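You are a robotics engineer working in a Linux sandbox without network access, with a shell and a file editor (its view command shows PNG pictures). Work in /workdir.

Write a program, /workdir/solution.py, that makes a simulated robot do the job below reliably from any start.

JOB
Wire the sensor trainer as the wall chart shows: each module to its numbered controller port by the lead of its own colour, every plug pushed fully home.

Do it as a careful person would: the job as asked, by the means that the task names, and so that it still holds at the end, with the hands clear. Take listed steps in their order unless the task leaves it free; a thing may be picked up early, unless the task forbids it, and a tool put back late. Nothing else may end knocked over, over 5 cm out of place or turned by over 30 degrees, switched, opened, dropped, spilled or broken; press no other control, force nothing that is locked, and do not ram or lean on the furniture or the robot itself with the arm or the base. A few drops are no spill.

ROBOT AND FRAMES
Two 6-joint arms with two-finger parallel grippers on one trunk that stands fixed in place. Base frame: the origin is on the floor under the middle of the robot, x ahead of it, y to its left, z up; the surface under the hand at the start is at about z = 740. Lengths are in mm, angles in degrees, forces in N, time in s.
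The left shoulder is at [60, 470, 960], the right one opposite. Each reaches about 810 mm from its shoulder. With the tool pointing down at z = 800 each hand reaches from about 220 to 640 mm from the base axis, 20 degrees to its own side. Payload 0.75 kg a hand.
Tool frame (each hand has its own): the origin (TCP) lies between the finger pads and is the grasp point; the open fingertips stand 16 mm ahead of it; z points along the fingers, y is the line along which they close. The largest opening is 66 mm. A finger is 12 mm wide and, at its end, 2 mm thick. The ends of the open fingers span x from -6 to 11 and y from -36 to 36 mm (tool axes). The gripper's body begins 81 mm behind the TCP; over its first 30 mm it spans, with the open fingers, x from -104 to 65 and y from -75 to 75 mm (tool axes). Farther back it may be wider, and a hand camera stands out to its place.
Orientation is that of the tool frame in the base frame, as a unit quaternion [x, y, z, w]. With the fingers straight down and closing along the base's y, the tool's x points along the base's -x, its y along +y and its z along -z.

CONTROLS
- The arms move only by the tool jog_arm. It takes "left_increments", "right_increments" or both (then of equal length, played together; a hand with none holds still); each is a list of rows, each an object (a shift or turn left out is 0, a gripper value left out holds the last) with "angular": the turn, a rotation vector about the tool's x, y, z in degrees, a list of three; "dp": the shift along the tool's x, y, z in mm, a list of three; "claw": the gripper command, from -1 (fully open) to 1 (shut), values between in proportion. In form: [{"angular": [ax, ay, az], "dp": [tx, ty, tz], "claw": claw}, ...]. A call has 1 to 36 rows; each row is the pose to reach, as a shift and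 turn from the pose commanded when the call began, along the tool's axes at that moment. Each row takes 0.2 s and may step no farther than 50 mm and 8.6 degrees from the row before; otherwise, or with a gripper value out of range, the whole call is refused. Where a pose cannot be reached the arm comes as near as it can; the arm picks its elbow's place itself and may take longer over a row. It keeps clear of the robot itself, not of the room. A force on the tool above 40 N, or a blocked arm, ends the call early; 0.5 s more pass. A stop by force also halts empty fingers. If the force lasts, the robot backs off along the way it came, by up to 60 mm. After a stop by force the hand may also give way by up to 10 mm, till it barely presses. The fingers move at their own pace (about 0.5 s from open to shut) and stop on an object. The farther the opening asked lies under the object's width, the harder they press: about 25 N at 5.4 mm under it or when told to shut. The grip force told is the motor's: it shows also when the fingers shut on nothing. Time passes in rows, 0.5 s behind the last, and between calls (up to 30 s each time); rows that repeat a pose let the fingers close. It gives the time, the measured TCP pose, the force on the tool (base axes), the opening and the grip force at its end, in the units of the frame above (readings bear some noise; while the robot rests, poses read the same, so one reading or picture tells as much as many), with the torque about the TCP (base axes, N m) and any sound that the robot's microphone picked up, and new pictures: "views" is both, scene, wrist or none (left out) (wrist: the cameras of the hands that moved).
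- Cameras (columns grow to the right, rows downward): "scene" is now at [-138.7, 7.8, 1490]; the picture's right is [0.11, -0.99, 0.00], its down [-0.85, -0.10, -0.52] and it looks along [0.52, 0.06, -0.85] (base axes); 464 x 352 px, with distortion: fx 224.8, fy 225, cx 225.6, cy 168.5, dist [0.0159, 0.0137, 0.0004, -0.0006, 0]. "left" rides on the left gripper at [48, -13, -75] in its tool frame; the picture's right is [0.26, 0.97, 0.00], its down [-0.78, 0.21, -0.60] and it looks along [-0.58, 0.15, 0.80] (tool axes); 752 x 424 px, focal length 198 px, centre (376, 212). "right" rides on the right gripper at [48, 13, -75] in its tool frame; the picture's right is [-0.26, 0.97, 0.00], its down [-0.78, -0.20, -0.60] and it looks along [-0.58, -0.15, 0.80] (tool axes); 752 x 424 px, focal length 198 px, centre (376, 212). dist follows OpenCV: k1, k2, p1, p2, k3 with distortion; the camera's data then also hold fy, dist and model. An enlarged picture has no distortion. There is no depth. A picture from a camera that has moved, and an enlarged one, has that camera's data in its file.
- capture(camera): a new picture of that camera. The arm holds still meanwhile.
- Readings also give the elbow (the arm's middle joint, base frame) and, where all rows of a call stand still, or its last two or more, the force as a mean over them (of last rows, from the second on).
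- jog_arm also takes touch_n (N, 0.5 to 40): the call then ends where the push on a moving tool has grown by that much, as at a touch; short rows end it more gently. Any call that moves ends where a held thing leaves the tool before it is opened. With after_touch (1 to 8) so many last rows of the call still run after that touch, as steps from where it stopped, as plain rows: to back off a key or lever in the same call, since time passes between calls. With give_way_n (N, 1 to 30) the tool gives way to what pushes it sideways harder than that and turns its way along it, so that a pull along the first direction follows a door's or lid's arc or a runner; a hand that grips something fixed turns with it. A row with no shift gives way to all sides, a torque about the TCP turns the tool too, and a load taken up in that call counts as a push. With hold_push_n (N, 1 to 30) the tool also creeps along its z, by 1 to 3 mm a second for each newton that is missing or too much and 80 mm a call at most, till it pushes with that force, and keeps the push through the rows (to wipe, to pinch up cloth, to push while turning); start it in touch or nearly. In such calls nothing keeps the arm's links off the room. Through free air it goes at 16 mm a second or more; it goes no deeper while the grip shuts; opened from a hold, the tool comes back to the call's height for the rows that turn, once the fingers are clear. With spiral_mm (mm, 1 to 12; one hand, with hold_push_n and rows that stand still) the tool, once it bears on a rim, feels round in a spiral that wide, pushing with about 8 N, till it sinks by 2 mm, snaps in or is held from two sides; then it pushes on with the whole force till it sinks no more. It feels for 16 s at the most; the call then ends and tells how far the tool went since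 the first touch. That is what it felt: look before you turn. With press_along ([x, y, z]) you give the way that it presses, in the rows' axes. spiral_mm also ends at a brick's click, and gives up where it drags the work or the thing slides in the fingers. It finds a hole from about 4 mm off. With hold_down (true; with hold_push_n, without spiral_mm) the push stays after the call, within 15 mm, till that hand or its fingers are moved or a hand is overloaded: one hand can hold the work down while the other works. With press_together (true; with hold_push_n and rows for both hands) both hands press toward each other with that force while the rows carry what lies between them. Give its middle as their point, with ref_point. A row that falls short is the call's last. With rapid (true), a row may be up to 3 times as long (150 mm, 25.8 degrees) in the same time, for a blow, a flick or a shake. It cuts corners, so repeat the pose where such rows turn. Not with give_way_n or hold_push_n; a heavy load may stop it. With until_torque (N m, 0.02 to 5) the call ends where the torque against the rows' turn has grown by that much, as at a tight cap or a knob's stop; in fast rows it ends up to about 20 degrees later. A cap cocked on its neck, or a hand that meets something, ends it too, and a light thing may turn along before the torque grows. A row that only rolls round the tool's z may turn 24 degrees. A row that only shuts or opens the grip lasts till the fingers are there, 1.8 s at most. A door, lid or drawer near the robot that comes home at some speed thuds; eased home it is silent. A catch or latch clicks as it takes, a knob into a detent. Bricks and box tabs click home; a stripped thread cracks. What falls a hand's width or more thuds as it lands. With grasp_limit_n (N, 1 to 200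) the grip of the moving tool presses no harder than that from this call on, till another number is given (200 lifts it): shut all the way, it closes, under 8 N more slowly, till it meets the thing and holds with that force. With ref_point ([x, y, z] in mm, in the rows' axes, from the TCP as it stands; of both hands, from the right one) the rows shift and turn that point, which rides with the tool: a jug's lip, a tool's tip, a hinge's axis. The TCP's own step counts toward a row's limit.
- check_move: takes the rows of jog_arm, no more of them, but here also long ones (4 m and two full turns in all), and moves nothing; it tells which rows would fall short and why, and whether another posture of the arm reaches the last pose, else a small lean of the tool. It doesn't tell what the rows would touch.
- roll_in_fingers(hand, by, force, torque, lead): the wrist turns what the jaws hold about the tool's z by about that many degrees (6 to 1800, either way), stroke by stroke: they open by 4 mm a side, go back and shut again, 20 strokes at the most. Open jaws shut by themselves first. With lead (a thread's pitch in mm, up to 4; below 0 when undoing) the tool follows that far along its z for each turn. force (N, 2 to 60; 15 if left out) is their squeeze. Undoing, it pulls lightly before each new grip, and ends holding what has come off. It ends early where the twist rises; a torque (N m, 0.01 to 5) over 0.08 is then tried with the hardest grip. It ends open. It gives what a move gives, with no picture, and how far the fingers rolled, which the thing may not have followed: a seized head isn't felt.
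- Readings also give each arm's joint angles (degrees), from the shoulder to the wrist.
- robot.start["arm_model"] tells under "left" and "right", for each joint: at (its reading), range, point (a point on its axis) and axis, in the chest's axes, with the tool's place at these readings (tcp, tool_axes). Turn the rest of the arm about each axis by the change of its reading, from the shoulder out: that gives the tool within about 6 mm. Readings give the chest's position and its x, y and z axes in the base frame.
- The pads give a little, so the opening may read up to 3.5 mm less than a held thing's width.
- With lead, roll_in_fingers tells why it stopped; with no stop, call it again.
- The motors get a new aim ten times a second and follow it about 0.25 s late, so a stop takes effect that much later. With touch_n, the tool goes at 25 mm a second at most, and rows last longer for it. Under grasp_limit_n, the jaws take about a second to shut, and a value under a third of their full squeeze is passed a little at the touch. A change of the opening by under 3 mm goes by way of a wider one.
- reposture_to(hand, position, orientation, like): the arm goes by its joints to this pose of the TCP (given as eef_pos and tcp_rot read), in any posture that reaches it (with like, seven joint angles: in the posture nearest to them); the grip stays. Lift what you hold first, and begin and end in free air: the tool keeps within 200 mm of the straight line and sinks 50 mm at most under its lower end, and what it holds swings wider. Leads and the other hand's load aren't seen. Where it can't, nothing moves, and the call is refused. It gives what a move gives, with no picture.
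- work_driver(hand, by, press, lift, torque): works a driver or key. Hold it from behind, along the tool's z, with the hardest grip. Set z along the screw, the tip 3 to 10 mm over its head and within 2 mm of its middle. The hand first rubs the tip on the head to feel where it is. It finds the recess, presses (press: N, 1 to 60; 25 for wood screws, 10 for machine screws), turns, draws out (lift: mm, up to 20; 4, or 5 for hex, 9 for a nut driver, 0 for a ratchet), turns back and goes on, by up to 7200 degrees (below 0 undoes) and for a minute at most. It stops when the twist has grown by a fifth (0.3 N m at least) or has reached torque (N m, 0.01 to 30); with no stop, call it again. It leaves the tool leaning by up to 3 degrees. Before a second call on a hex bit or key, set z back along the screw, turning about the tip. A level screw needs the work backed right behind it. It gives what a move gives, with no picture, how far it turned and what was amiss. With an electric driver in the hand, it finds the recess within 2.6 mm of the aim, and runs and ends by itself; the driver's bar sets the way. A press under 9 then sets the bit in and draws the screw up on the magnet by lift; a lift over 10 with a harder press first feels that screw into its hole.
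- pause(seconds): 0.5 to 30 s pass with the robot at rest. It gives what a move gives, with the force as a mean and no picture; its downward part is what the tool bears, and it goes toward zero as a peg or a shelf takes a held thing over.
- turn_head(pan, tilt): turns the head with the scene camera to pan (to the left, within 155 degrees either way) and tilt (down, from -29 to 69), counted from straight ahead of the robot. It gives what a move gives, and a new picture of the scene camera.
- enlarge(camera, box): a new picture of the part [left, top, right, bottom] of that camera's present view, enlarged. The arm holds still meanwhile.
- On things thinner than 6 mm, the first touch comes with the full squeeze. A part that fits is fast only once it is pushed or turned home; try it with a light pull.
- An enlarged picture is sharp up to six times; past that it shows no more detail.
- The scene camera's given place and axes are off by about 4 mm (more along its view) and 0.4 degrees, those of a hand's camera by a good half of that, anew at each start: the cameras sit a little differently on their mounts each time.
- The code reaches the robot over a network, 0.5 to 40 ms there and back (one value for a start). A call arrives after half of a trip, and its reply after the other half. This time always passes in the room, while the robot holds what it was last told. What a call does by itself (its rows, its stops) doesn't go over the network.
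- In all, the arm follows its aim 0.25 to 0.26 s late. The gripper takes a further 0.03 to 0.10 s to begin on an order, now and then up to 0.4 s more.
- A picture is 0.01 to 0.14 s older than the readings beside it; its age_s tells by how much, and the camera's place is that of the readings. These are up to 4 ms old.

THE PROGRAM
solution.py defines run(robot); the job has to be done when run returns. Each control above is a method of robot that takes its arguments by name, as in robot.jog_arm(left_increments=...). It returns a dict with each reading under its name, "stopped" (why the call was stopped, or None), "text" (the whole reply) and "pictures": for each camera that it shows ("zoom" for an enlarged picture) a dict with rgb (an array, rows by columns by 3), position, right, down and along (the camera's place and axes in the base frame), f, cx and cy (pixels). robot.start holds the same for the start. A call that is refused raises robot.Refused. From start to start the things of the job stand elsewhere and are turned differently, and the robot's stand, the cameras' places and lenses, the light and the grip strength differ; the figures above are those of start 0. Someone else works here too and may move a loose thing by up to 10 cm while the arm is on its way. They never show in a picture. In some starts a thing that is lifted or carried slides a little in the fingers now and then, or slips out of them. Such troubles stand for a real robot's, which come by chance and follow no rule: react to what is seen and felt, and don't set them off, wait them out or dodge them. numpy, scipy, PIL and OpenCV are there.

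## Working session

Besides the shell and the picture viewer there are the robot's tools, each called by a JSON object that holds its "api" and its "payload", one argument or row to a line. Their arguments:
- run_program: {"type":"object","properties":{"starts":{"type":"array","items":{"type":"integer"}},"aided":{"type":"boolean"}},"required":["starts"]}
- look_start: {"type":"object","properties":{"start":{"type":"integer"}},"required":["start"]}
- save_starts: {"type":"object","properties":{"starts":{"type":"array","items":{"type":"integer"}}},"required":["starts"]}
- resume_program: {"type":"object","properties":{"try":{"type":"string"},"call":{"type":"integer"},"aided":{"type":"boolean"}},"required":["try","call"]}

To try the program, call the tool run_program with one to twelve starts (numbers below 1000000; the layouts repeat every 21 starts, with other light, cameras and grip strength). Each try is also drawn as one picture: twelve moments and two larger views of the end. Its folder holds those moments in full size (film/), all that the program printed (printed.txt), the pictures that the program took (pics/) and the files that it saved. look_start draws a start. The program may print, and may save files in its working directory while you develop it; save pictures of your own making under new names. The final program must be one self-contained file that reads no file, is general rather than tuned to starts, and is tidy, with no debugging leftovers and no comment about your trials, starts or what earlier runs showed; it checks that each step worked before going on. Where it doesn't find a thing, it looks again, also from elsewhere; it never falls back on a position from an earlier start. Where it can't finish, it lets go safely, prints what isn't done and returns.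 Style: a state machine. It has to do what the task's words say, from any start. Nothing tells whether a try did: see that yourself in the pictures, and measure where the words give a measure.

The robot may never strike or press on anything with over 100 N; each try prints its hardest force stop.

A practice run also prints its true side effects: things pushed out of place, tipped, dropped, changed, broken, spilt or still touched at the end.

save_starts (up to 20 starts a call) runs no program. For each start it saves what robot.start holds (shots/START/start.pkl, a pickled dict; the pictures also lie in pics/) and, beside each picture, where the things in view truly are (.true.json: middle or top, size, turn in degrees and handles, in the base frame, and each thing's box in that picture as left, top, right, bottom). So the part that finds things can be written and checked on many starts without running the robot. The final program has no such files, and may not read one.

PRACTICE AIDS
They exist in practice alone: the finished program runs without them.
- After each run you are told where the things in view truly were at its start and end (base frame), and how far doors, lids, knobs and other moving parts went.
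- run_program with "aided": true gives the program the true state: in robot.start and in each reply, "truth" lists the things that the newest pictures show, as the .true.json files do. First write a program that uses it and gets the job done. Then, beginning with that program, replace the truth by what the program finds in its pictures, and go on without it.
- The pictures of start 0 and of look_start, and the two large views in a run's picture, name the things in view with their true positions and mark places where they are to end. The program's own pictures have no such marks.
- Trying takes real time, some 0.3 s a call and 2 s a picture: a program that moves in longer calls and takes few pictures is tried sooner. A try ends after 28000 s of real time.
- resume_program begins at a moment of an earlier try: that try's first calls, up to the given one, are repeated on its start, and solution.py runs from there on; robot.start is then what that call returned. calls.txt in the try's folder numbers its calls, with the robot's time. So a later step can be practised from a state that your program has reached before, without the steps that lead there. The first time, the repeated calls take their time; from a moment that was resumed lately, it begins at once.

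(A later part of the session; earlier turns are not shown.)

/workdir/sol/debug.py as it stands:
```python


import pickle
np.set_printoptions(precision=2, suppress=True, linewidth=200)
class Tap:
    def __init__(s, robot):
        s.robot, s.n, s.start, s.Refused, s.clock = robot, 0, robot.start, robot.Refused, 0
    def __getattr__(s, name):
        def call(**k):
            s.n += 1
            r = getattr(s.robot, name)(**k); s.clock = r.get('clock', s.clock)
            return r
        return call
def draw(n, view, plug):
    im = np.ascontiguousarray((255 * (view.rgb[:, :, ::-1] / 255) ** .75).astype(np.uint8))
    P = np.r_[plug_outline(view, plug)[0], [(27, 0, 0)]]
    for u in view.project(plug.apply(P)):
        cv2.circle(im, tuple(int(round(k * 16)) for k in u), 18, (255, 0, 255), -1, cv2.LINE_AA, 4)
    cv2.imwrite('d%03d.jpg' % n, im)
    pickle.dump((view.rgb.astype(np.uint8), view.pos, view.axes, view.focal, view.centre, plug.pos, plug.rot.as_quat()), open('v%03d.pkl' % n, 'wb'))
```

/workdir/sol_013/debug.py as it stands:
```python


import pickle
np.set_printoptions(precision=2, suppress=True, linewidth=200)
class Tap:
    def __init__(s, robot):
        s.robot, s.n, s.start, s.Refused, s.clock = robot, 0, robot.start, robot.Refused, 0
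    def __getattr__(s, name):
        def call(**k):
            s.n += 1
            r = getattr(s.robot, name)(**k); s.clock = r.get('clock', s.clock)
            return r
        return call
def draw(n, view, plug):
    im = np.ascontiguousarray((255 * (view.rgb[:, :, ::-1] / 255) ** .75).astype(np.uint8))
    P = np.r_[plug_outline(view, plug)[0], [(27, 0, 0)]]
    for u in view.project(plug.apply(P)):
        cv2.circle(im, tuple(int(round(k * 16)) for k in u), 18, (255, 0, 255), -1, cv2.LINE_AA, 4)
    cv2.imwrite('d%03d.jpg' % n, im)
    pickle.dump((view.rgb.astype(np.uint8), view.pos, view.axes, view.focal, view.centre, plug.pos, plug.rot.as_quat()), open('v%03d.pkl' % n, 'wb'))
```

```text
truly, at the end (base frame, mm): red patch lead middle [440.0, 309.0, 766.0]; red plug middle [539.0, 444.0, 780.0], turned -89.0 degrees; red plug middle [540.0, 179.0, 780.0], turned -90.0 degrees; yellow patch lead middle [432.0, 257.0, 766.0]; yellow plug middle [539.0, 369.0, 780.0], turned -89.0 degrees; yellow plug middle [541.0, 143.0, 780.0], turned -90.0 degrees; blue patch lead middle [428.0, 199.0, 763.0]; blue plug middle [540.0, 294.0, 780.0], turned -89.0 degrees; blue plug middle [541.0, 107.0, 780.0], turned -90.0 degrees; green patch lead middle [453.0, 96.0, 772.0]; green plug middle [540.0, 214.0, 780.0], turned -90.0 degrees; green plug middle [542.0, -45.0, 780.0], turned -90.0 degrees; white patch lead middle [426.0, -44.0, 767.0]; white plug middle [541.0, 34.0, 780.0], turned -89.0 degrees; white plug middle [542.0, -121.0, 780.0], turned -89.0 degrees; orange patch lead middle [442.0, -62.0, 767.0]
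 345 settle right [ -77.1  -199.84   21.18] err [-0.69  2.12  2.96] [ 0.15 -0.06  0.11] F [-7.1 -7.7  6.8] gap 18.0 [-0.18  0.2   0.22 -0.14 -0.26  0.1 ]
   plug 0.79 [ -71.82 -202.97    7.23] [ 0.96 -0.27 -0.01] moved [0.44 0.15 0.15]
   heel off [-1.46  1.93  2.62]
   348 move right [ -75.26 -198.63   47.59] err [ 0.34  0.42 -1.92] [ 0.01 -0.03 -0.09] F [ 0.3  0.5 -4.7] gap 10.5
   held 0.79 [-0.38 -0.81 13.41] tilt 23.0 yaw -0.9 tip [-25.24  -1.25  23.95]
349 CARRY 402.6 orange its module
   seating 0.0 0
   350 settle right [ -47.76 -317.55   40.68] err [-1.16  1.81  0.48] [-0.    0.07  0.17] F [-5.8 -4.2  0.4] gap 10.5 [-0.23  0.04  0.06 -0.14 -0.16  0.08]
   locate 5 5 5 [ 0.06  0.21 -0.01 -1.41  0.41 -0.38]
   learn right cost 9 slop [-0.06  0.05 -0.02  0.53  0.24  0.19] jump [-0.75  0.05 -0.21] [  0.2   -0.44   0.56   0.45  -1.86  -1.89 -13.35  -4.42  -1.01   0.03   0.1   -0.07  -0.42  -1.39  -2.53]
351 AIM 405.4 orange its module
   held 0.72 [-0.42 -0.81 13.55] tilt 22.8 yaw -0.7 tip [-25.31  -1.15  24.01]
   hole [0.   0.18 1.03] tip [-15.46   2.16  -0.04]
352 ENTER 405.4 orange its module
   353 settle right [ -41.16 -317.94   45.78] err [-1.16  0.21 -0.03] [-0.25  0.05 -0.09] F [-6.9 -4.2  1.4] gap 10.5 [-0.18  0.03 -0.04  0.29 -0.28 -0.4 ]
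   creep -7 [0.36 0.11 0.06] across 0.27
   creep -4.5 [ 0.23 -0.31 -0.58] across 0.47
   creep -2 [ 0.31 -0.55 -0.22] across 0.50
   mouth [0.87 0.47 0.68] across 1.15 [-7.1 -4.3  2.5]
   358 press right [ -26.5  -319.34   41.66] err [ 3.87 -0.55 -0.19] [ 0.05 -0.49  0.54] F [-7.8 -1.8 -1.8] gap 10.5
   entered [6.26 0.14 0.57]
358 PUSH 412.9 orange its module
   heard snap stopped None 
   359 press right [ -18.25 -318.95   42.32] err [0.51 0.39 0.66] [-0.24 -0.5   0.54] F [-21.7  -6.2   1.3] gap 10.5
   push 12 tip [14.61  0.79  1.52]
360 RELEASE 415.6 orange its module
   362 move right [ -70.3  -319.55  144.01] err [ 2.07  0.36 -0.47] [-0.08 -0.07 -0.07] F [ 5.9  4.4 -2.7] gap 17.7
362 SURVEY 418.7 orange its module
   locate 15 13 13 [ 0.02 -0.    0.   -0.04  0.05  0.05]
   locate 17 14 14 [-0.   -0.    0.03 -0.11 -0.04  0.14]
  plugs [] [540.79 119.59 734.71]
  seat 320 True 14.0 0.62;  seat 54 True 13.7 0.60;  seat -320 True 14.2 0.66;  seat -54 True 13.8 0.72;  seat 245 True 13.9 0.69;  seat 18 True 13.8 0.67;  seat -170 True 13.9 0.57;  seat 90 True 13.8 0.64;  seat 170 True 13.9 0.62;  seat -18 True 13.7 0.67;  seat -245 True 14.3 0.76;  seat -90 True 15.6 0.67;
365 CHOOSE 420.3
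365 REPORT 420.3

start 112: the program ran to its end; ended at 403 s after 356 calls; force stops 0; side effects: none; picture: runs/017_start112/film.png
truly, at the start (base frame, mm): red patch lead middle [362.0, 247.0, 754.0]; red plug middle [483.0, 274.0, 758.0], turned -90.0 degrees; red plug middle [483.0, 221.0, 758.0], turned -90.0 degrees; yellow patch lead middle [362.0, 366.0, 754.0]; yellow plug middle [483.0, 391.0, 758.0], turned -90.0 degrees; yellow plug middle [483.0, 339.0, 758.0], turned -90.0 degrees; blue patch lead middle [362.0, 129.0, 754.0]; blue plug middle [483.0, 155.0, 758.0], turned -90.0 degrees; blue plug middle [483.0, 103.0, 758.0], turned -90.0 degrees; green patch lead middle [362.0, 11.0, 754.0]; green plug middle [483.0, 38.0, 758.0], turned -90.0 degrees; green plug middle [483.0, -15.0, 758.0], turned -90.0 degrees; white patch lead middle [362.0, -225.0, 754.0]; white plug middle [483.0, -198.0, 758.0], turned -90.0 degrees; white plug middle [483.0, -251.0, 758.0], turned -90.0 degrees; orange patch lead middle [362.0, -106.0, 754.0]
truly, at the end (base frame, mm): red patch lead middle [444.0, 254.0, 766.0]; red plug middle [542.0, 390.0, 780.0], turned -89.0 degrees; red plug middle [544.0, 124.0, 780.0], turned -90.0 degrees; yellow patch lead middle [436.0, 202.0, 767.0]; yellow plug middle [543.0, 315.0, 780.0], turned -89.0 degrees; yellow plug middle [544.0, 88.0, 780.0], turned -90.0 degrees; blue patch lead middle [431.0, 144.0, 763.0]; blue plug middle [543.0, 240.0, 780.0], turned -89.0 degrees; blue plug middle [544.0, 52.0, 780.0], turned -90.0 degrees; green patch lead middle [444.0, 32.0, 766.0]; green plug middle [544.0, 160.0, 780.0], turned -89.0 degrees; green plug middle [546.0, -100.0, 780.0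], turned -90.0 degrees; white patch lead middle [430.0, -100.0, 766.0]; white plug middle [545.0, -20.0, 780.0], turned -89.0 degrees; white plug middle [546.0, -175.0, 780.0], turned -89.0 degrees; orange patch lead middle [446.0, -116.0, 768.0]
ge its module
   336 settle right [ -72.27 -199.47   20.55] err [-0.05  2.44  3.71] [0.03 0.02 0.35] F [-7.2 -6.4  6. ] gap 18.2 [-0.17  0.18  0.47 -0.18 -0.5   0.5 ]
   plug 0.77 [ -69.38 -204.33    6.17] [ 0.76 -0.65  0.02] moved [-0.61  0.55  0.38]
   heel off [-0.45  2.12  2.79]
   339 move right [ -71.04 -198.22   46.79] err [ 0.15  1.05 -1.73] [ 0.02  0.09 -0.09] F [ 0.6 -1.1 -4.4] gap 10.4
   held 0.61 [ 0.05 -0.82 14.67] tilt 24.2 yaw 0.2 tip [-24.59  -0.72  25.72]
340 CARRY 384.4 orange its module
   seating 0.0 0
   341 settle right [ -47.03 -318.13   40.92] err [-0.07  1.08 -0.49] [-0.12  0.17 -0.25] F [-6.  -4.4  1.8] gap 10.4 [-0.18 -0.21  0.36 -0.04 -0.46 -0.27]
   locate 5 4 4 [ 0.12  0.03 -0.02 -0.01  0.46 -0.14]
   learn right cost 1 slop [-0.06  0.01  0.03  0.04  0.26  0.04] jump [-0.02  0.08  0.02] [ 0.73  0.51 -0.39 -1.75  1.02 -0.67  0.79  4.08  3.34 -0.15 -0.14 -0.03 -0.36  0.7  -0.74]
342 AIM 387.8 orange its module
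   held 0.55 [ 0.88 -0.63 12.95] tilt 26.3 yaw -0.3 tip [-23.32  -0.78  24.93]
   hole [0.   0.08 0.26] tip [-15.43   0.98  -1.13]
343 ENTER 387.8 orange its module
   344 settle right [ -38.66 -317.88   44.55] err [0.85 0.7  0.13] [ 0.05 -0.36  0.08] F [-7.3 -2.9  0.7] gap 10.4 [-0.07 -0.05 -0.01  0.69  0.29 -0.64]
   creep -7 [-0.09 -0.04  0.27] across 0.20
   creep -4.5 [-1.04 -0.11 -0.15] across 0.64
   creep -2 [ 0.62  0.2  -0.49] across 0.30
   mouth [-0.09  0.2   1.15] across 0.98 [-7.6 -3.4  2.9]
   349 press right [ -28.   -319.58   40.63] err [2.29 0.33 0.39] [-0.31 -0.32  0.58] F [-8.2 -0.8 -2.1] gap 10.4
   entered [4.03 0.03 0.55]
349 PUSH 394.9 orange its module
   heard snap stopped None 
   350 press right [ -17.81 -319.69   41.64] err [ 0.22 -0.11  1.  ] [-0.06 -0.19  0.21] F [-21.1  -3.9  -0.5] gap 10.4
   push 12 tip [14.26  0.03  1.66]
351 RELEASE 397.6 orange its module
   353 move right [ -74.71 -319.18  142.97] err [-1.14  0.66 -0.18] [0.31 0.12 0.12] F [ 7.2  3.7 -2.5] gap 18.4
353 SURVEY 400.6 orange its module
   locate 16 13 13 [ 0.06 -0.   -0.09 -0.31  0.08  0.03]
   locate 15 13 13 [ 0.03 -0.   -0.   -0.58 -0.   -0.02]
  plugs [] [552.87  74.91 750.53]
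  seat 320 True 14.0 0.67;  seat 54 True 13.8 0.64;  seat -320 True 14.1 0.69;  seat -54 True 13.5 0.71;  seat 245 True 13.9 0.58;  seat 18 True 13.5 0.78;  seat -170 True 13.8 0.68;  seat 90 True 13.1 0.51;  seat 170 True 13.7 0.64;  seat -18 True 12.9 0.71;  seat -245 True 14.5 0.85;  seat -90 True 15.1 0.67;
356 CHOOSE 402.4
356 REPORT 402.4

start 114: the program ran to its end; ended at 391 s after 352 calls; force stops 0; side effects: none; picture: runs/017_start114/film.png
truly, at the start (base frame, mm): red patch lead middle [302.0, 200.0, 754.0]; red plug middle [423.0, 229.0, 758.0], turned -89.0 degrees; red plug middle [424.0, 177.0, 758.0], turned -89.0 degrees; yellow patch lead middle [300.0, 319.0, 754.0]; yellow plug middle [421.0, 346.0, 758.0], turned -89.0 degrees; yellow plug middle [422.0, 294.0, 758.0], turned -89.0 degrees; blue patch lead middle [304.0, 83.0, 754.0]; blue plug middle [425.0, 111.0, 758.0], turned -89.0 degrees; blue plug middle [426.0, 58.0, 758.0], turned -89.0 degrees; green patch lead middle [306.0, -36.0, 754.0]; green plug middle [427.0, -7.0, 758.0], turned -89.0 degrees; green plug middle [428.0, -59.0, 758.0], turned -89.0 degrees; white patch lead middle [310.0, -272.0, 754.0]; white plug middle [431.0, -243.0, 758.0], turned -89.0 degrees; white plug middle [432.0, -295.0, 758.0], turned -89.0 degrees; orange patch lead middle [308.0, -153.0, 754.0]
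truly, at the end (base frame, mm): red patch lead middle [393.0, 210.0, 766.0]; red plug middle [491.0, 347.0, 780.0], turned -89.0 degrees; red plug middle [494.0, 81.0, 780.0], turned -90.0 degrees; yellow patch lead middle [385.0, 158.0, 767.0]; yellow plug middle [492.0, 272.0, 780.0], turned -89.0 degrees; yellow plug middle [494.0, 45.0, 780.0], turned -90.0 degrees; blue patch lead middle [381.0, 102.0, 763.0]; blue plug middle [492.0, 197.0, 780.0], turned -89.0 degrees; blue plug middle [494.0, 9.0, 780.0], turned -90.0 degrees; green patch lead middle [394.0, -11.0, 766.0]; green plug middle [496.0, -143.0, 780.0], turned -90.0 degrees; white patch lead middle [380.0, -143.0, 765.0]; white plug middle [495.0, -63.0, 780.0], turned -89.0 degrees; white plug middle [497.0, -218.0, 780.0], turned -89.0 degrees; orange patch lead middle [396.0, -160.0, 768.0]; orange plug middle [495.0, -27.0, 780.0], turned -89.0 degrees
e right [ -72.38 -203.35   45.32] err [ 1.79 -1.3  -2.29] [-0.13  0.47 -0.05] F [ 0.  -0.5 -4.5] gap 10.8
   held 0.59 [-0.02 -0.73 14.25] tilt 22.7 yaw -0.6 tip [-24.94  -1.02  24.66]
332 CARRY 368.7 orange its module
   seating 0.0 0
   333 settle right [ -46.85 -319.53   40.39] err [-0.33 -0.27 -0.75] [ 0.07 -0.25  0.13] F [-5.5 -2.7  0.6] gap 10.8 [ 0.01 -0.   -0.32  0.75  0.52 -0.66]
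   locate 5 5 5 [-0.   -0.02 -0.06 -0.14  0.32  1.02]
   learn right cost 3 slop [-0.03 -0.05 -0.01 -0.27  0.12 -0.44] jump [0.   0.11 0.37] [ 1.6   0.44 -0.15 -5.54 -0.32  0.09 -4.56 -6.04  0.87  0.22 -0.32 -0.06  0.11  1.47 -2.13]
334 AIM 372.1 orange its module
   held 0.53 [ 0.34 -0.62 13.42] tilt 23.9 yaw -0.8 tip [-24.34  -1.01  24.37]
   hole [ 0.    0.03 -0.48] tip [-14.23   0.06   0.06]
335 ENTER 372.1 orange its module
   336 settle right [ -38.28 -319.74   44.59] err [ 1.28 -0.99  0.25] [-0.37  0.21 -0.22] F [-5.2 -2.3  2.1] gap 10.8 [ 0.07 -0.16  0.47 -0.21 -0.72  0.27]
   creep -7 [1.69 0.96 0.5 ] across 1.64
   creep -4.5 [1.06 1.05 1.6 ] across 2.19
   creep -2 [-1.69  0.75 -0.84] across 1.70
   340 settle right [ -39.97 -317.9    45.11] err [-0.42  0.85  0.76] [ 0.29 -0.09  0.18] F [-5.9 -2.3  3. ] gap 10.8 [-0.01  0.19 -0.18 -0.35  0.32  0.37]
   creep -7 [ 0.44 -0.48 -0.51] across 0.49
   creep -4.5 [ 0.32  0.33 -0.12] across 0.35
   creep -2 [ 0.27 -0.18  0.01] across 0.21
   mouth [-0.83 -0.03  0.62] across 0.16 [-5.2 -2.5  1.6]
   345 press right [ -28.59 -319.55   39.79] err [1.89 0.31 0.07] [ 0.04 -0.17  0.59] F [-8.6 -1.6 -1.5] gap 10.8
   entered [ 3.59  0.14 -0.04]
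345 PUSH 383.6 orange its module
   heard snap stopped None 
   346 press right [ -16.12 -320.12   40.64] err [ 2.06 -0.57  0.85] [ 0.25 -0.08  0.35] F [-19.3  -3.8  -0.9] gap 10.8
   push 12 tip [16.08 -0.19  0.86]
347 RELEASE 386.3 orange its module
   349 move right [ -67.36 -322.57  141.53] err [ 2.24 -0.82 -1.06] [ 0.3  -0.01 -0.02] F [ 5.6  3.9 -1.6] gap 17.8
349 SURVEY 389.1 orange its module
   locate 14 12 12 [ 0.02 -0.   -0.3  -0.9   0.4   0.1 ]
   locate 15 13 13 [-0.09 -0.   -0.33 -2.84  0.3   0.31]
  plugs [] [504.2   17.   752.46]
  seat 320 True 14.2 0.64;  seat 54 True 13.7 0.66;  seat -320 True 14.3 0.68;  seat -54 True 13.5 0.67;  seat 245 True 13.7 0.62;  seat 18 True 13.4 0.60;  seat -170 True 14.3 0.62;  seat 90 True 13.5 0.66;  seat 170 True 13.4 0.63;  seat -18 True 13.2 0.72;  seat -245 True 13.9 0.83;  seat -90 True 15.2 0.63;
352 CHOOSE 390.9
352 REPORT 390.9

start 115: the program ran to its end; ended at 454 s after 400 calls; force stops 2, the hardest at 40 N; side effects: none; picture: runs/017_start115/film.png
truly, at the start (base frame, mm): red patch lead middle [315.0, 303.0, 754.0]; red plug middle [436.0, 329.0, 758.0], turned -90.0 degrees; red plug middle [436.0, 277.0, 758.0], turned -90.0 degrees; yellow patch lead middle [315.0, 421.0, 754.0]; yellow plug middle [436.0, 447.0, 758.0], turned -90.0 degrees; yellow plug middle [436.0, 395.0, 758.0], turned -90.0 degrees; blue patch lead middle [315.0, 185.0, 754.0]; blue plug middle [436.0, 211.0, 758.0], turned -90.0 degrees; blue plug middle [436.0, 159.0, 758.0], turned -90.0 degrees; green patch lead middle [314.0, 67.0, 754.0]; green plug middle [436.0, 93.0, 758.0], turned -90.0 degrees; green plug middle [436.0, 41.0, 758.0], turned -90.0 degrees; white patch lead middle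 [314.0, -169.0, 754.0]; white plug middle [436.0, -143.0, 758.0], turned -90.0 degrees; white plug middle [436.0, -195.0, 758.0], turned -90.0 degrees; orange patch lead middle [314.0, -51.0, 754.0]
truly, at the end (base frame, mm): red patch lead middle [398.0, 311.0, 766.0]; red plug middle [496.0, 180.0, 780.0], turned -91.0 degrees; yellow patch lead middle [389.0, 259.0, 767.0]; yellow plug middle [496.0, 144.0, 780.0], turned -91.0 degrees; blue patch lead middle [384.0, 202.0, 763.0]; blue plug middle [496.0, 108.0, 780.0], turned -91.0 degrees; green patch lead middle [395.0, 90.0, 766.0]; green plug middle [497.0, 216.0, 780.0], turned -90.0 degrees; green plug middle [495.0, -44.0, 780.0], turned -90.0 degrees; white patch lead middle [379.0, -41.0, 766.0]; white plug middle [496.0, 36.0, 780.0], turned -90.0 degrees; white plug middle [495.0, -119.0, 780.0], turned -90.0 degrees; orange patch lead middle [395.0, -60.0, 768.0]; orange plug middle [496.0, 72.0, 780.0], turned -90.0 degrees; orange plug middle [494.0, -194.0, 780.0], turned -90.0 degrees
 move right [ -71.89 -198.92   46.59] err [ 0.79  0.47 -1.61] [-0.21  0.39  0.01] F [ 2.3  2.7 -4. ] gap 10.8
   held 0.69 [-0.6  -0.81 15.27] tilt 23.0 yaw 0.6 tip [-25.44  -0.54  25.84]
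380 CARRY 431.6 orange its module
   seating 0.0 0
   381 settle right [ -45.42 -318.11   42.  ] err [2.1  1.07 0.18] [-0.02 -0.25 -0.03] F [-6.1 -4.4  1.4] gap 10.8 [ 0.   -0.26  0.46  0.28 -0.1  -0.21]
   locate 5 4 4 [ 0.17  0.07  0.09 -0.63  0.74 -0.52]
   learn right cost 5 slop [-0.09  0.03 -0.01  0.34  0.46  0.11] jump [-0.42  0.15 -0.14] [-0.64 -0.09 -0.66  1.41  1.54  1.8  -2.59  3.29 -2.47 -0.51 -0.06  0.17 -0.9   0.99 -0.74]
382 AIM 435.0 orange its module
   held 0.57 [-0.16 -0.72 14.21] tilt 24.5 yaw -0.2 tip [-24.72  -0.81  25.43]
   hole [0.  0.  0.6] tip [-13.28   0.89   0.18]
383 ENTER 435.0 orange its module
   384 settle right [ -39.6  -317.17   45.27] err [ 0.79  1.36 -0.7 ] [-0.14  0.16 -0.08] F [-5.6 -3.9  0.4] gap 10.8 [-0.08 -0.37  0.59 -0.32 -0.43  0.24]
   creep -7 [ 0.48 -0.25  0.04] across 0.35
   creep -4.5 [-0.27 -0.02  0.19] across 0.06
   creep -2 [-1.1  -0.9  -0.15] across 1.20
   388 settle right [ -39.74 -317.32   46.98] err [0.66 1.21 1.01] [ 0.15 -0.2   0.21] F [-5.6 -3.2  0.8] gap 10.8 [-0.04  0.05  0.09  0.08  0.15  0.06]
   creep -7 [-0.13 -0.76  0.27] across 0.79
   creep -4.5 [-1.22 -0.49 -0.25] across 1.01
   creep -2 [0.05 0.16 0.16] across 0.22
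   mouth [-0.43 -0.38 -0.43] across 0.71 [-5.2 -4.6  1.9]
   393 press right [ -29.18 -319.87   41.16] err [ 1.58 -0.23  0.59] [-0.22 -0.07  0.96] F [-7.3 -0.9 -2.2] gap 10.8
   entered [ 3.89 -0.02 -0.26]
393 PUSH 446.7 orange its module
   heard snap stopped None 
   394 press right [ -18.59 -320.24   42.36] err [ 0.49 -0.37  1.19] [-0.03 -0.33  0.36] F [-20.4  -3.8   0. ] gap 10.8
   push 12 tip [14.56 -0.19  1.12]
395 RELEASE 449.4 orange its module
   397 move right [ -73.7  -320.82  143.78] err [ 0.5   0.   -0.01] [-0.03  0.17 -0.04] F [ 5.   4.3 -1.1] gap 17.6
397 SURVEY 452.2 orange its module
   locate 15 13 13 [ 0.07 -0.    0.03 -0.07  0.06  0.26]
   locate 16 14 14 [ 0.   -0.   -0.04 -0.03 -0.09  0.11]
  plugs [] [506.51 129.77 751.99]
  seat 320 True 13.5 0.68;  seat 54 True 13.5 0.75;  seat -320 True 14.0 0.75;  seat -54 True 14.0 0.74;  seat 245 True 12.7 0.68;  seat 18 True 13.8 0.72;  seat -170 True 14.0 0.71;  seat 90 True 13.8 0.69;  seat 170 True 12.8 0.62;  seat -18 True 13.4 0.70;  seat -245 True 13.9 0.83;  seat -90 True 15.3 0.81;
400 CHOOSE 453.9
400 REPORT 453.9

start 118: the program ran to its end; ended at 400 s after 352 calls; force stops 0; side effects: none; picture: runs/017_start118/film.png
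truly, at the start (base frame, mm): red patch lead middle [350.0, 287.0, 754.0]; red plug middle [471.0, 317.0, 758.0], turned -89.0 degrees; red plug middle [472.0, 265.0, 758.0], turned -89.0 degrees; yellow patch lead middle [347.0, 406.0, 754.0]; yellow plug middle [468.0, 435.0, 758.0], turned -89.0 degrees; yellow plug middle [469.0, 383.0, 758.0], turned -89.0 degrees; blue patch lead middle [353.0, 170.0, 754.0]; blue plug middle [474.0, 199.0, 758.0], turned -89.0 degrees; blue plug middle [475.0, 147.0, 758.0], turned -89.0 degrees; green patch lead middle [356.0, 51.0, 754.0]; green plug middle [477.0, 81.0, 758.0], turned -89.0 degrees; green plug middle [478.0, 29.0, 758.0], turned -89.0 degrees; white patch lead middle [362.0, -185.0, 754.0]; white plug middle [483.0, -155.0, 758.0], turned -89.0 degrees; white plug middle [484.0, -207.0, 758.0], turned -89.0 degrees; orange patch lead middle [359.0, -66.0, 754.0]
truly, at the end (base frame, mm): red patch lead middle [432.0, 296.0, 766.0]; red plug middle [535.0, 169.0, 780.0], turned -89.0 degrees; yellow patch lead middle [425.0, 244.0, 767.0]; yellow plug middle [536.0, 134.0, 780.0], turned -89.0 degrees; blue patch lead middle [422.0, 187.0, 763.0]; blue plug middle [537.0, 97.0, 780.0], turned -89.0 degrees; green patch lead middle [437.0, 75.0, 765.0]; green plug middle [542.0, -54.0, 780.0], turned -90.0 degrees; white patch lead middle [426.0, -56.0, 766.0]; white plug middle [540.0, 25.0, 780.0], turned -87.0 degrees; white plug middle [545.0, -130.0, 780.0], turned -88.0 degrees; orange patch lead middle [443.0, -74.0, 768.0]; orange plug middle [538.0, 61.0, 780.0], turned -88.0 degrees; orange plug middle [547.0, -205.0, 780.0], turned -88.0 degrees
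  0.15 -0.12 -0.39  0.03]
   plug 0.79 [ -69.7  -204.03    7.65] [ 0.8  -0.59 -0.02] moved [-0.68  0.55  0.33]
   heel off [ 0.07 -0.25  1.84]
   333 move right [ -72.25 -201.14   46.15] err [ 0.46 -0.48 -2.27] [0.09 0.04 0.04] F [ 0.7  1.1 -4.2] gap 10.8
   held 0.55 [ 0.64 -0.69 14.61] tilt 22.7 yaw -0.1 tip [-24.27  -0.74  25.02]
334 CARRY 378.4 orange its module
   seating 0.0 0
   335 settle right [ -45.03 -319.67   42.49] err [ 1.01 -0.36  0.77] [-0.03  0.16 -0.24] F [-6.  -4.4  1.8] gap 10.8 [ 0.1  -0.08  0.4  -0.28 -0.47  0.18]
   locate 5 3 3 [ 0.04 -0.02 -0.02 -0.21  0.81  0.23]
336 AIM 381.6 orange its module
   held 0.54 [ 1.86 -0.35 12.04] tilt 26.0 yaw -0.9 tip [-22.4   -0.79  23.89]
   hole [ 0.   -0.34  0.33] tip [-15.3   -0.44   1.47]
337 ENTER 381.6 orange its module
   338 settle right [ -37.38 -319.15   44.12] err [ 0.76  0.11 -0.04] [-0.17  0.07 -0.22] F [-4.5 -3.5  2.6] gap 10.5 [-0.04 -0.19  0.4   0.05 -0.44 -0.15]
   creep -7 [-0.32  0.48 -0.01] across 0.48
   creep -4.5 [-1.36 -0.57 -0.66] across 1.38
   creep -2 [ 0.37  0.22 -0.13] across 0.26
   mouth [-1.13  0.63 -0.62] across 1.21 [-10.   -6.7   3.3]
   343 press right [ -27.04 -320.52   38.99] err [ 1.31 -0.44 -1.5 ] [-0.4   0.07  0.54] F [-8.8 -1.7 -2.8] gap 10.5
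   entered [ 3.57 -0.27 -1.01]
343 PUSH 388.8 orange its module
   heard snap stopped None 
   344 press right [ -17.62 -319.98   39.5 ] err [-1.    0.54  0.52] [-0.12 -0.02  0.3 ] F [-21.8  -4.9   1.2] gap 10.5
   push 12 tip [13.    0.39 -0.48]
   345 press right [ -17.12 -319.77   39.5 ] err [-0.51  0.74  0.52] [-0.12 -0.15  0.3 ] F [-28.7  -4.6   3. ] gap 10.8
   push 16 tip [13.52  0.6  -0.41]
   346 press right [ -16.24 -319.88   40.11] err [0.37 0.64 1.13] [-0.29 -0.37  0.5 ] F [-30.6  -3.9   0.9] gap 10.8
   push 20 tip [14.45  0.57  0.32]
347 RELEASE 394.4 orange its module
   349 move right [ -70.45 -321.78  142.22] err [ 1.   -0.77 -0.13] [ 0.14 -0.04 -0.06] F [ 6.1  5.7 -2.7] gap 17.7
349 SURVEY 397.9 orange its module
   locate 15 13 13 [ 0.06  0.   -0.12 -0.07 -0.    0.32]
   locate 16 13 13 [ 0.04  0.   -0.01  0.01 -0.   -0.29]
  plugs [] [544.84 112.79 754.16]
  seat 320 True 14.2 0.65;  seat 54 True 13.8 0.67;  seat -320 True 14.2 0.68;  seat -54 True 13.6 0.71;  seat 245 True 13.2 0.62;  seat 18 True 13.8 0.76;  seat -170 True 13.9 0.70;  seat 90 True 13.7 0.67;  seat 170 True 13.8 0.66;  seat -18 True 13.3 0.63;  seat -245 True 14.5 0.76;  seat -90 True 15.2 0.75;
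352 CHOOSE 399.5
352 REPORT 399.5

start 121: the program ran to its end; ended at 454 s after 404 calls; force stops 1, the hardest at 40 N; side effects: none; picture: runs/017_start121/film.png
truly, at the start (base frame, mm): red patch lead middle [295.0, 368.0, 754.0]; red plug middle [416.0, 396.0, 758.0], turned -89.0 degrees; red plug middle [417.0, 344.0, 758.0], turned -89.0 degrees; yellow patch lead middle [293.0, 486.0, 754.0]; yellow plug middle [414.0, 514.0, 758.0], turned -89.0 degrees; yellow plug middle [415.0, 462.0, 758.0], turned -89.0 degrees; blue patch lead middle [297.0, 250.0, 754.0]; blue plug middle [417.0, 278.0, 758.0], turned -89.0 degrees; blue plug middle [418.0, 226.0, 758.0], turned -89.0 degrees; green patch lead middle [298.0, 132.0, 754.0]; green plug middle [419.0, 160.0, 758.0], turned -89.0 degrees; green plug middle [420.0, 108.0, 758.0], turned -89.0 degrees; white patch lead middle [301.0, -104.0, 754.0]; white plug middle [422.0, -76.0, 758.0], turned -89.0 degrees; white plug middle [423.0, -128.0, 758.0], turned -89.0 degrees; orange patch lead middle [300.0, 14.0, 754.0]
truly, at the end (base frame, mm): red patch lead middle [391.0, 378.0, 766.0]; red plug middle [492.0, 249.0, 780.0], turned -90.0 degrees; yellow patch lead middle [384.0, 325.0, 767.0]; yellow plug middle [493.0, 213.0, 780.0], turned -90.0 degrees; blue patch lead middle [380.0, 268.0, 763.0]; blue plug middle [493.0, 177.0, 780.0], turned -90.0 degrees; green patch lead middle [393.0, 157.0, 766.0]; green plug middle [492.0, 284.0, 780.0], turned -89.0 degrees; green plug middle [495.0, 25.0, 780.0], turned -90.0 degrees; white patch lead middle [379.0, 26.0, 767.0]; white plug middle [494.0, 104.0, 780.0], turned -89.0 degrees; white plug middle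 [496.0, -51.0, 780.0], turned -89.0 degrees; orange patch lead middle [396.0, 7.0, 768.0]; orange plug middle [494.0, 140.0, 780.0], turned -89.0 degrees; orange plug middle [497.0, -126.0, 780.0], turned -89.0 degrees; sensor trainer middle [394.0, 193.0, 785.0], turned -89.0 degrees
 -0.01 -0.27]
   plug 0.81 [ -76.29 -191.18    6.05] [ 0.99 -0.15 -0.  ] moved [-0.7 -0.   0.6]
   heel off [0.86 1.19 2.41]
   386 move right [ -78.34 -186.91   49.42] err [1.52 1.66 2.11] [ 0.56 -0.52 -0.16] F [ 5.9  8.7 -4.4] gap 10.4
   held 0.64 [ 2.28 -0.73 13.42] tilt 24.3 yaw -0.5 tip [-22.33  -0.96  24.52]
387 CARRY 434.1 orange its module
   seating 0.0 0
   388 settle right [ -44.74 -319.75   41.41] err [-0.29 -0.34  0.23] [-0.12 -0.18 -0.13] F [-4.3 -5.5  1.2] gap 10.4 [-0.1   0.06 -0.13  0.44 -0.06 -0.53]
   locate 5 4 4 [-0.07 -0.02 -0.07  0.02  0.21  0.16]
   learn right cost 0 slop [ 0.02 -0.   -0.   -0.07  0.07 -0.03] jump [0.09 0.05 0.02] [ 0.47  0.15  0.36 -1.18 -0.28 -0.49  2.71  2.28  2.84 -0.03 -0.36 -0.02 -1.07  0.67 -0.93]
389 AIM 436.9 orange its module
   held 0.58 [ 2.46 -0.71 13.5 ] tilt 23.1 yaw -0.1 tip [-22.37  -0.75  24.09]
   hole [ 0.   -0.12  0.01] tip [-13.95   0.24   0.63]
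390 ENTER 436.9 orange its module
   391 settle right [ -37.72 -318.61   46.33] err [-0.5  -0.05  0.19] [0.05 0.12 0.27] F [-5.  -4.   2.7] gap 10.4 [ 0.04  0.12 -0.15 -0.28  0.13  0.47]
   creep -7 [ 0.28 -0.16  0.07] across 0.25
   creep -4.5 [0.35 0.1  0.28] across 0.44
   creep -2 [-0.06 -0.35 -0.11] across 0.37
   mouth [-1.33  0.27  0.61] across 0.22 [-9.  -6.8  4.9]
   396 press right [ -23.08 -319.74   41.61] err [ 4.92 -0.38  0.45] [-0.07 -0.56  0.25] F [-6.5  0.2 -0.6] gap 10.6
   entered [ 7.08 -0.1   0.51]
396 PUSH 444.3 orange its module
   heard snap stopped None 
   397 press right [ -16.3  -319.96   41.49] err [-0.14 -0.23 -0.12] [-0.13 -0.22  0.55] F [-21.7  -8.1   3.4] gap 10.6
   push 12 tip [13.92 -0.06  0.51]
   398 press right [  -7.46 -320.78   43.11] err [ 8.7  -1.05  1.5 ] [-0.3  -1.52  0.87] F [-14.2   0.3  -4.7] gap 10.7
   push 16 tip [23.05 -0.75  2.81]
399 RELEASE 448.7 orange its module
   401 move right [ -63.41 -322.3   142.61] err [-0.32 -0.51 -1.86] [-0.31  0.08  0.01] F [ 4.3  5.1 -3.5] gap 17.6
401 SURVEY 451.7 orange its module
   locate 15 13 13 [ 0.06 -0.   -0.79 -2.93  0.78  0.14]
   locate 16 14 14 [-0.   -0.   -0.9  -8.03  0.78 -0.17]
  plugs [] [506.66 197.36 758.04]
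  seat 320 True 12.8 0.60;  seat 54 True 13.5 0.65;  seat -320 True 14.2 0.66;  seat -54 True 13.9 0.70;  seat 245 True 13.4 0.66;  seat 18 True 13.6 0.72;  seat -170 True 14.0 0.61;  seat 90 True 13.7 0.67;  seat 170 True 13.3 0.61;  seat -18 True 13.3 0.65;  seat -245 True 14.0 0.72;  seat -90 True 15.2 0.80;
404 CHOOSE 453.4
404 REPORT 453.4

start 124: the program ran to its end; ended at 379 s after 339 calls; force stops 0; side effects: none; picture: runs/017_start124/film.png
truly, at the start (base frame, mm): red patch lead middle [299.0, 233.0, 754.0]; red plug middle [420.0, 259.0, 758.0], turned -90.0 degrees; red plug middle [420.0, 206.0, 758.0], turned -90.0 degrees; yellow patch lead middle [299.0, 351.0, 754.0]; yellow plug middle [421.0, 376.0, 758.0], turned -90.0 degrees; yellow plug middle [421.0, 324.0, 758.0], turned -90.0 degrees; blue patch lead middle [299.0, 115.0, 754.0]; blue plug middle [420.0, 140.0, 758.0], turned -90.0 degrees; blue plug middle [420.0, 88.0, 758.0], turned -90.0 degrees; green patch lead middle [299.0, -4.0, 754.0]; green plug middle [420.0, 23.0, 758.0], turned -90.0 degrees; green plug middle [420.0, -30.0, 758.0], turned -90.0 degrees; white patch lead middle [298.0, -240.0, 754.0]; white plug middle [420.0, -213.0, 758.0], turned -90.0 degrees; white plug middle [420.0, -266.0, 758.0], turned -90.0 degrees; orange patch lead middle [298.0, -121.0, 754.0]
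truly, at the end (base frame, mm): red patch lead middle [385.0, 239.0, 767.0]; red plug middle [483.0, 375.0, 780.0], turned -89.0 degrees; red plug middle [486.0, 109.0, 780.0], turned -89.0 degrees; yellow patch lead middle [378.0, 185.0, 767.0]; yellow plug middle [484.0, 300.0, 780.0], turned -89.0 degrees; yellow plug middle [487.0, 73.0, 780.0], turned -90.0 degrees; blue patch lead middle [374.0, 127.0, 764.0]; blue plug middle [485.0, 224.0, 780.0], turned -89.0 degrees; blue plug middle [488.0, 37.0, 780.0], turned -89.0 degrees; green patch lead middle [387.0, 16.0, 766.0]; green plug middle [486.0, 145.0, 780.0], turned -89.0 degrees; green plug middle [490.0, -115.0, 780.0], turned -89.0 degrees; white patch lead middle [374.0, -116.0, 766.0]; white plug middle [489.0, -36.0, 780.0], turned -88.0 degrees; white plug middle [492.0, -190.0, 780.0], turned -89.0 degrees; orange patch lead middle [391.0, -133.0, 768.0]
.08]
   plug 0.88 [ -69.16 -204.55    5.49] [ 0.73 -0.68  0.01] moved [-0.11  0.3   0.18]
   heel off [-1.03  0.07  2.83]
   321 move right [ -71.59 -201.24   44.69] err [ 1.47 -1.01 -2.92] [-0.32  0.47 -0.22] F [ 1.5  2.6 -5.4] gap 10.4
   held 0.70 [ 0.73 -0.71 13.99] tilt 24.6 yaw -1.3 tip [-23.82  -1.32  25.22]
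322 CARRY 360.0 orange its module
   seating 0.0 0
   323 settle right [ -47.17 -319.45   40.05] err [-1.    0.   -0.98] [-0.03  0.06  0.17] F [-5.5 -3.8  1. ] gap 10.6 [-0.05 -0.04 -0.18  0.15  0.17 -0.06]
   locate 5 4 4 [ 0.19  0.04 -0.02  0.22  1.05 -0.23]
   learn right cost 5 slop [-0.08  0.01  0.05 -0.05  0.56  0.11] jump [0.03 0.23 0.07] [-1.19 -0.31 -0.02  2.9   0.39  0.57  4.26  0.46 -0.11 -0.08  0.13 -0.   -0.36  0.01 -0.11]
324 AIM 363.7 orange its module
   held 0.59 [ 1.14 -0.58 13.42] tilt 24.7 yaw -1.2 tip [-23.38  -1.14  24.7 ]
   hole [ 0.   -0.34  0.14] tip [-15.57   0.44  -1.1 ]
325 ENTER 363.7 orange its module
   326 settle right [ -39.7  -320.59   44.79] err [-0.7 -1.5 -0.4] [-0.06  0.09 -0.14] F [-4.1 -2.   2.8] gap 10.6 [ 0.1   0.08 -0.23  0.09  0.02 -0.13]
   creep -7 [ 1.12  1.18 -0.3 ] across 1.31
   creep -4.5 [0.86 1.05 0.33] across 1.31
   creep -2 [-0.65  0.17 -0.3 ] across 0.59
   mouth [-1.48  0.14 -0.38] across 1.06 [-8.  -4.5  6.7]
   331 press right [ -27.92 -320.52   41.17] err [ 1.97 -0.3  -0.12] [-0.04 -0.07  0.46] F [-8.6 -0.9 -0.7] gap 10.6
   entered [ 3.69 -0.37  0.4 ]
331 PUSH 370.6 orange its module
   heard snap stopped None 
   332 press right [ -18.33 -320.85   41.31] err [-0.72 -0.33  0.14] [-0.05 -0.11  0.48] F [-21.   -4.2   0.5] gap 10.6
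   push 12 tip [13.3  -0.45  0.6 ]
   333 press right [ -12.61 -321.09   42.91] err [ 5.   -0.57  1.74] [ 0.13 -0.7   0.28] F [-17.9  -1.3  -1.2] gap 10.6
   push 16 tip [19.15 -0.76  2.52]
334 RELEASE 374.4 orange its module
   336 move right [ -67.7  -323.79  142.84] err [ 0.   -2.37 -1.6 ] [-0.08  0.18  0.16] F [ 5.7  3.5 -2.7] gap 17.7
336 SURVEY 377.4 orange its module
   locate 13 12 12 [ 0.04 -0.   -0.47 -1.81  0.43  0.07]
   locate 17 14 14 [ 0.02 -0.   -0.48 -4.73  0.46  0.02]
  plugs [] [507.01  56.01 757.37]
  seat 320 True 13.4 0.62;  seat 54 True 12.6 0.68;  seat -320 True 14.2 0.76;  seat -54 True 13.5 0.78;  seat 245 True 13.8 0.65;  seat 18 True 13.3 0.67;  seat -170 True 13.8 0.68;  seat 90 True 13.7 0.61;  seat 170 True 13.6 0.71;  seat -18 True 13.5 0.72;  seat -245 True 14.1 0.85;  seat -90 True 15.0 0.88;
339 CHOOSE 379.2
339 REPORT 379.2
```

```bash
cd /workdir; ls; ls runs; wc -l sol/*; cat build.sh; cat dev/sum.py
```

```text
build.sh
dev
pics
runs
shots
sol
sol_013
solution.py
start0
tmp
002_start1
003_start0
004_start0
005_start0
006_start0
007_start0
008_start0
009_start0
010_start0
011_start0
012_start12
012_start3
012_start5
012_start8
013_start0
014_start0
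015_start0
015_start8
016_start8
017_start106
017_start107
017_start108
017_start109
017_start110
017_start111
017_start112
017_start114
017_start115
017_start118
017_start121
017_start124
  186 sol/1_geometry.py
  103 sol/2_survey.py
  107 sol/3_plugs.py
  105 sol/4_wall.py
  244 sol/5_arm.py
  430 sol/6_machine.py
   20 sol/debug.py
 1195 total
#!/bin/bash
cd /workdir
if [ "$1" = final ]; then cat sol/[1-9]*.py | grep -v '# DBG$' > solution.py
else cat sol/[1-9]*.py sol/debug.py > solution.py; fi
python3 -c "import ast;ast.parse(open('/workdir/solution.py').read())"; wc -l solution.py
import sys,re,glob
for d in sys.argv[1:]:
    L=open(d+'/printed.txt').read().split('\n')
    print('==',d)
    cur=''
    for l in L:
        m=re.match(r'(\d+) ([A-Z_]+) ([\d.]+)',l)
        if m:
            if m[2] in('LAY_DOWN','BACK_OFF','CALIBRATE','REPORT'): cur+=' **'+m[2]+'@'+m[1]
            if m[2]=='APPROACH': cur+=' @%s t=%s'%(m[1],m[3])
        elif l.startswith('  task'):
            if cur: print(cur)
            m=re.search(r"colour='(\w+)'.*y=(-?\d+), w.*tries=(\d+)\) \[(.*)\] (\w+) (\d+) effort (.*)",l)
            p=m[4].split(); cur='%s %.0f>%s #%s %s%s e%s'%(m[1][:3],float(p[1]),m[2],m[3],m[5][0].upper(),m[6],m[7])
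        elif l.startswith('   plug'): cur+=' p'+l.split()[1]
        elif l.startswith('   heel'): cur+=' heel(%s)'%','.join('%.1f'%float(x) for x in l.split('[')[1].strip(']').split())
        elif l.startswith('   held'): cur+=' h%s/%s'%(l.split()[1],re.search(r'tilt (\S+)',l)[1])
        elif l.startswith('   seating'): cur+=' r'+l.split()[2]
        elif l.startswith('   hole'): cur+=' hole(%s)'%('None' if 'None' in l else ','.join('%.1f'%float(x) for x in l.split('[')[1].split(']')[0].split()[1:]))
        elif l.startswith('   creep -2'): cur+=' c'+l.split()[-1]
        elif l.startswith('   mouth'): cur+=' m'+re.search(r'across (\S+)',l)[1]
        elif l.startswith('   entered'): cur+=' IN(%s)'%','.join('%.1f'%float(x) for x in l.split('[')[1].strip(']').split())
        elif l.startswith('   push'): cur+=' P%s:%.1f'%(l.split()[1],float(l.split('[')[1].split()[0]))
        elif l.startswith('   heard'): cur+=' <'+l[9:].replace('stopped None','').strip()[:80]+'>'
        elif l.startswith('Not done') or l.startswith('The robot') or 'Traceback' in l: cur+='\n'+l
    print(cur)
    print([l for l in L if l.startswith('  seat')][-1:])
```

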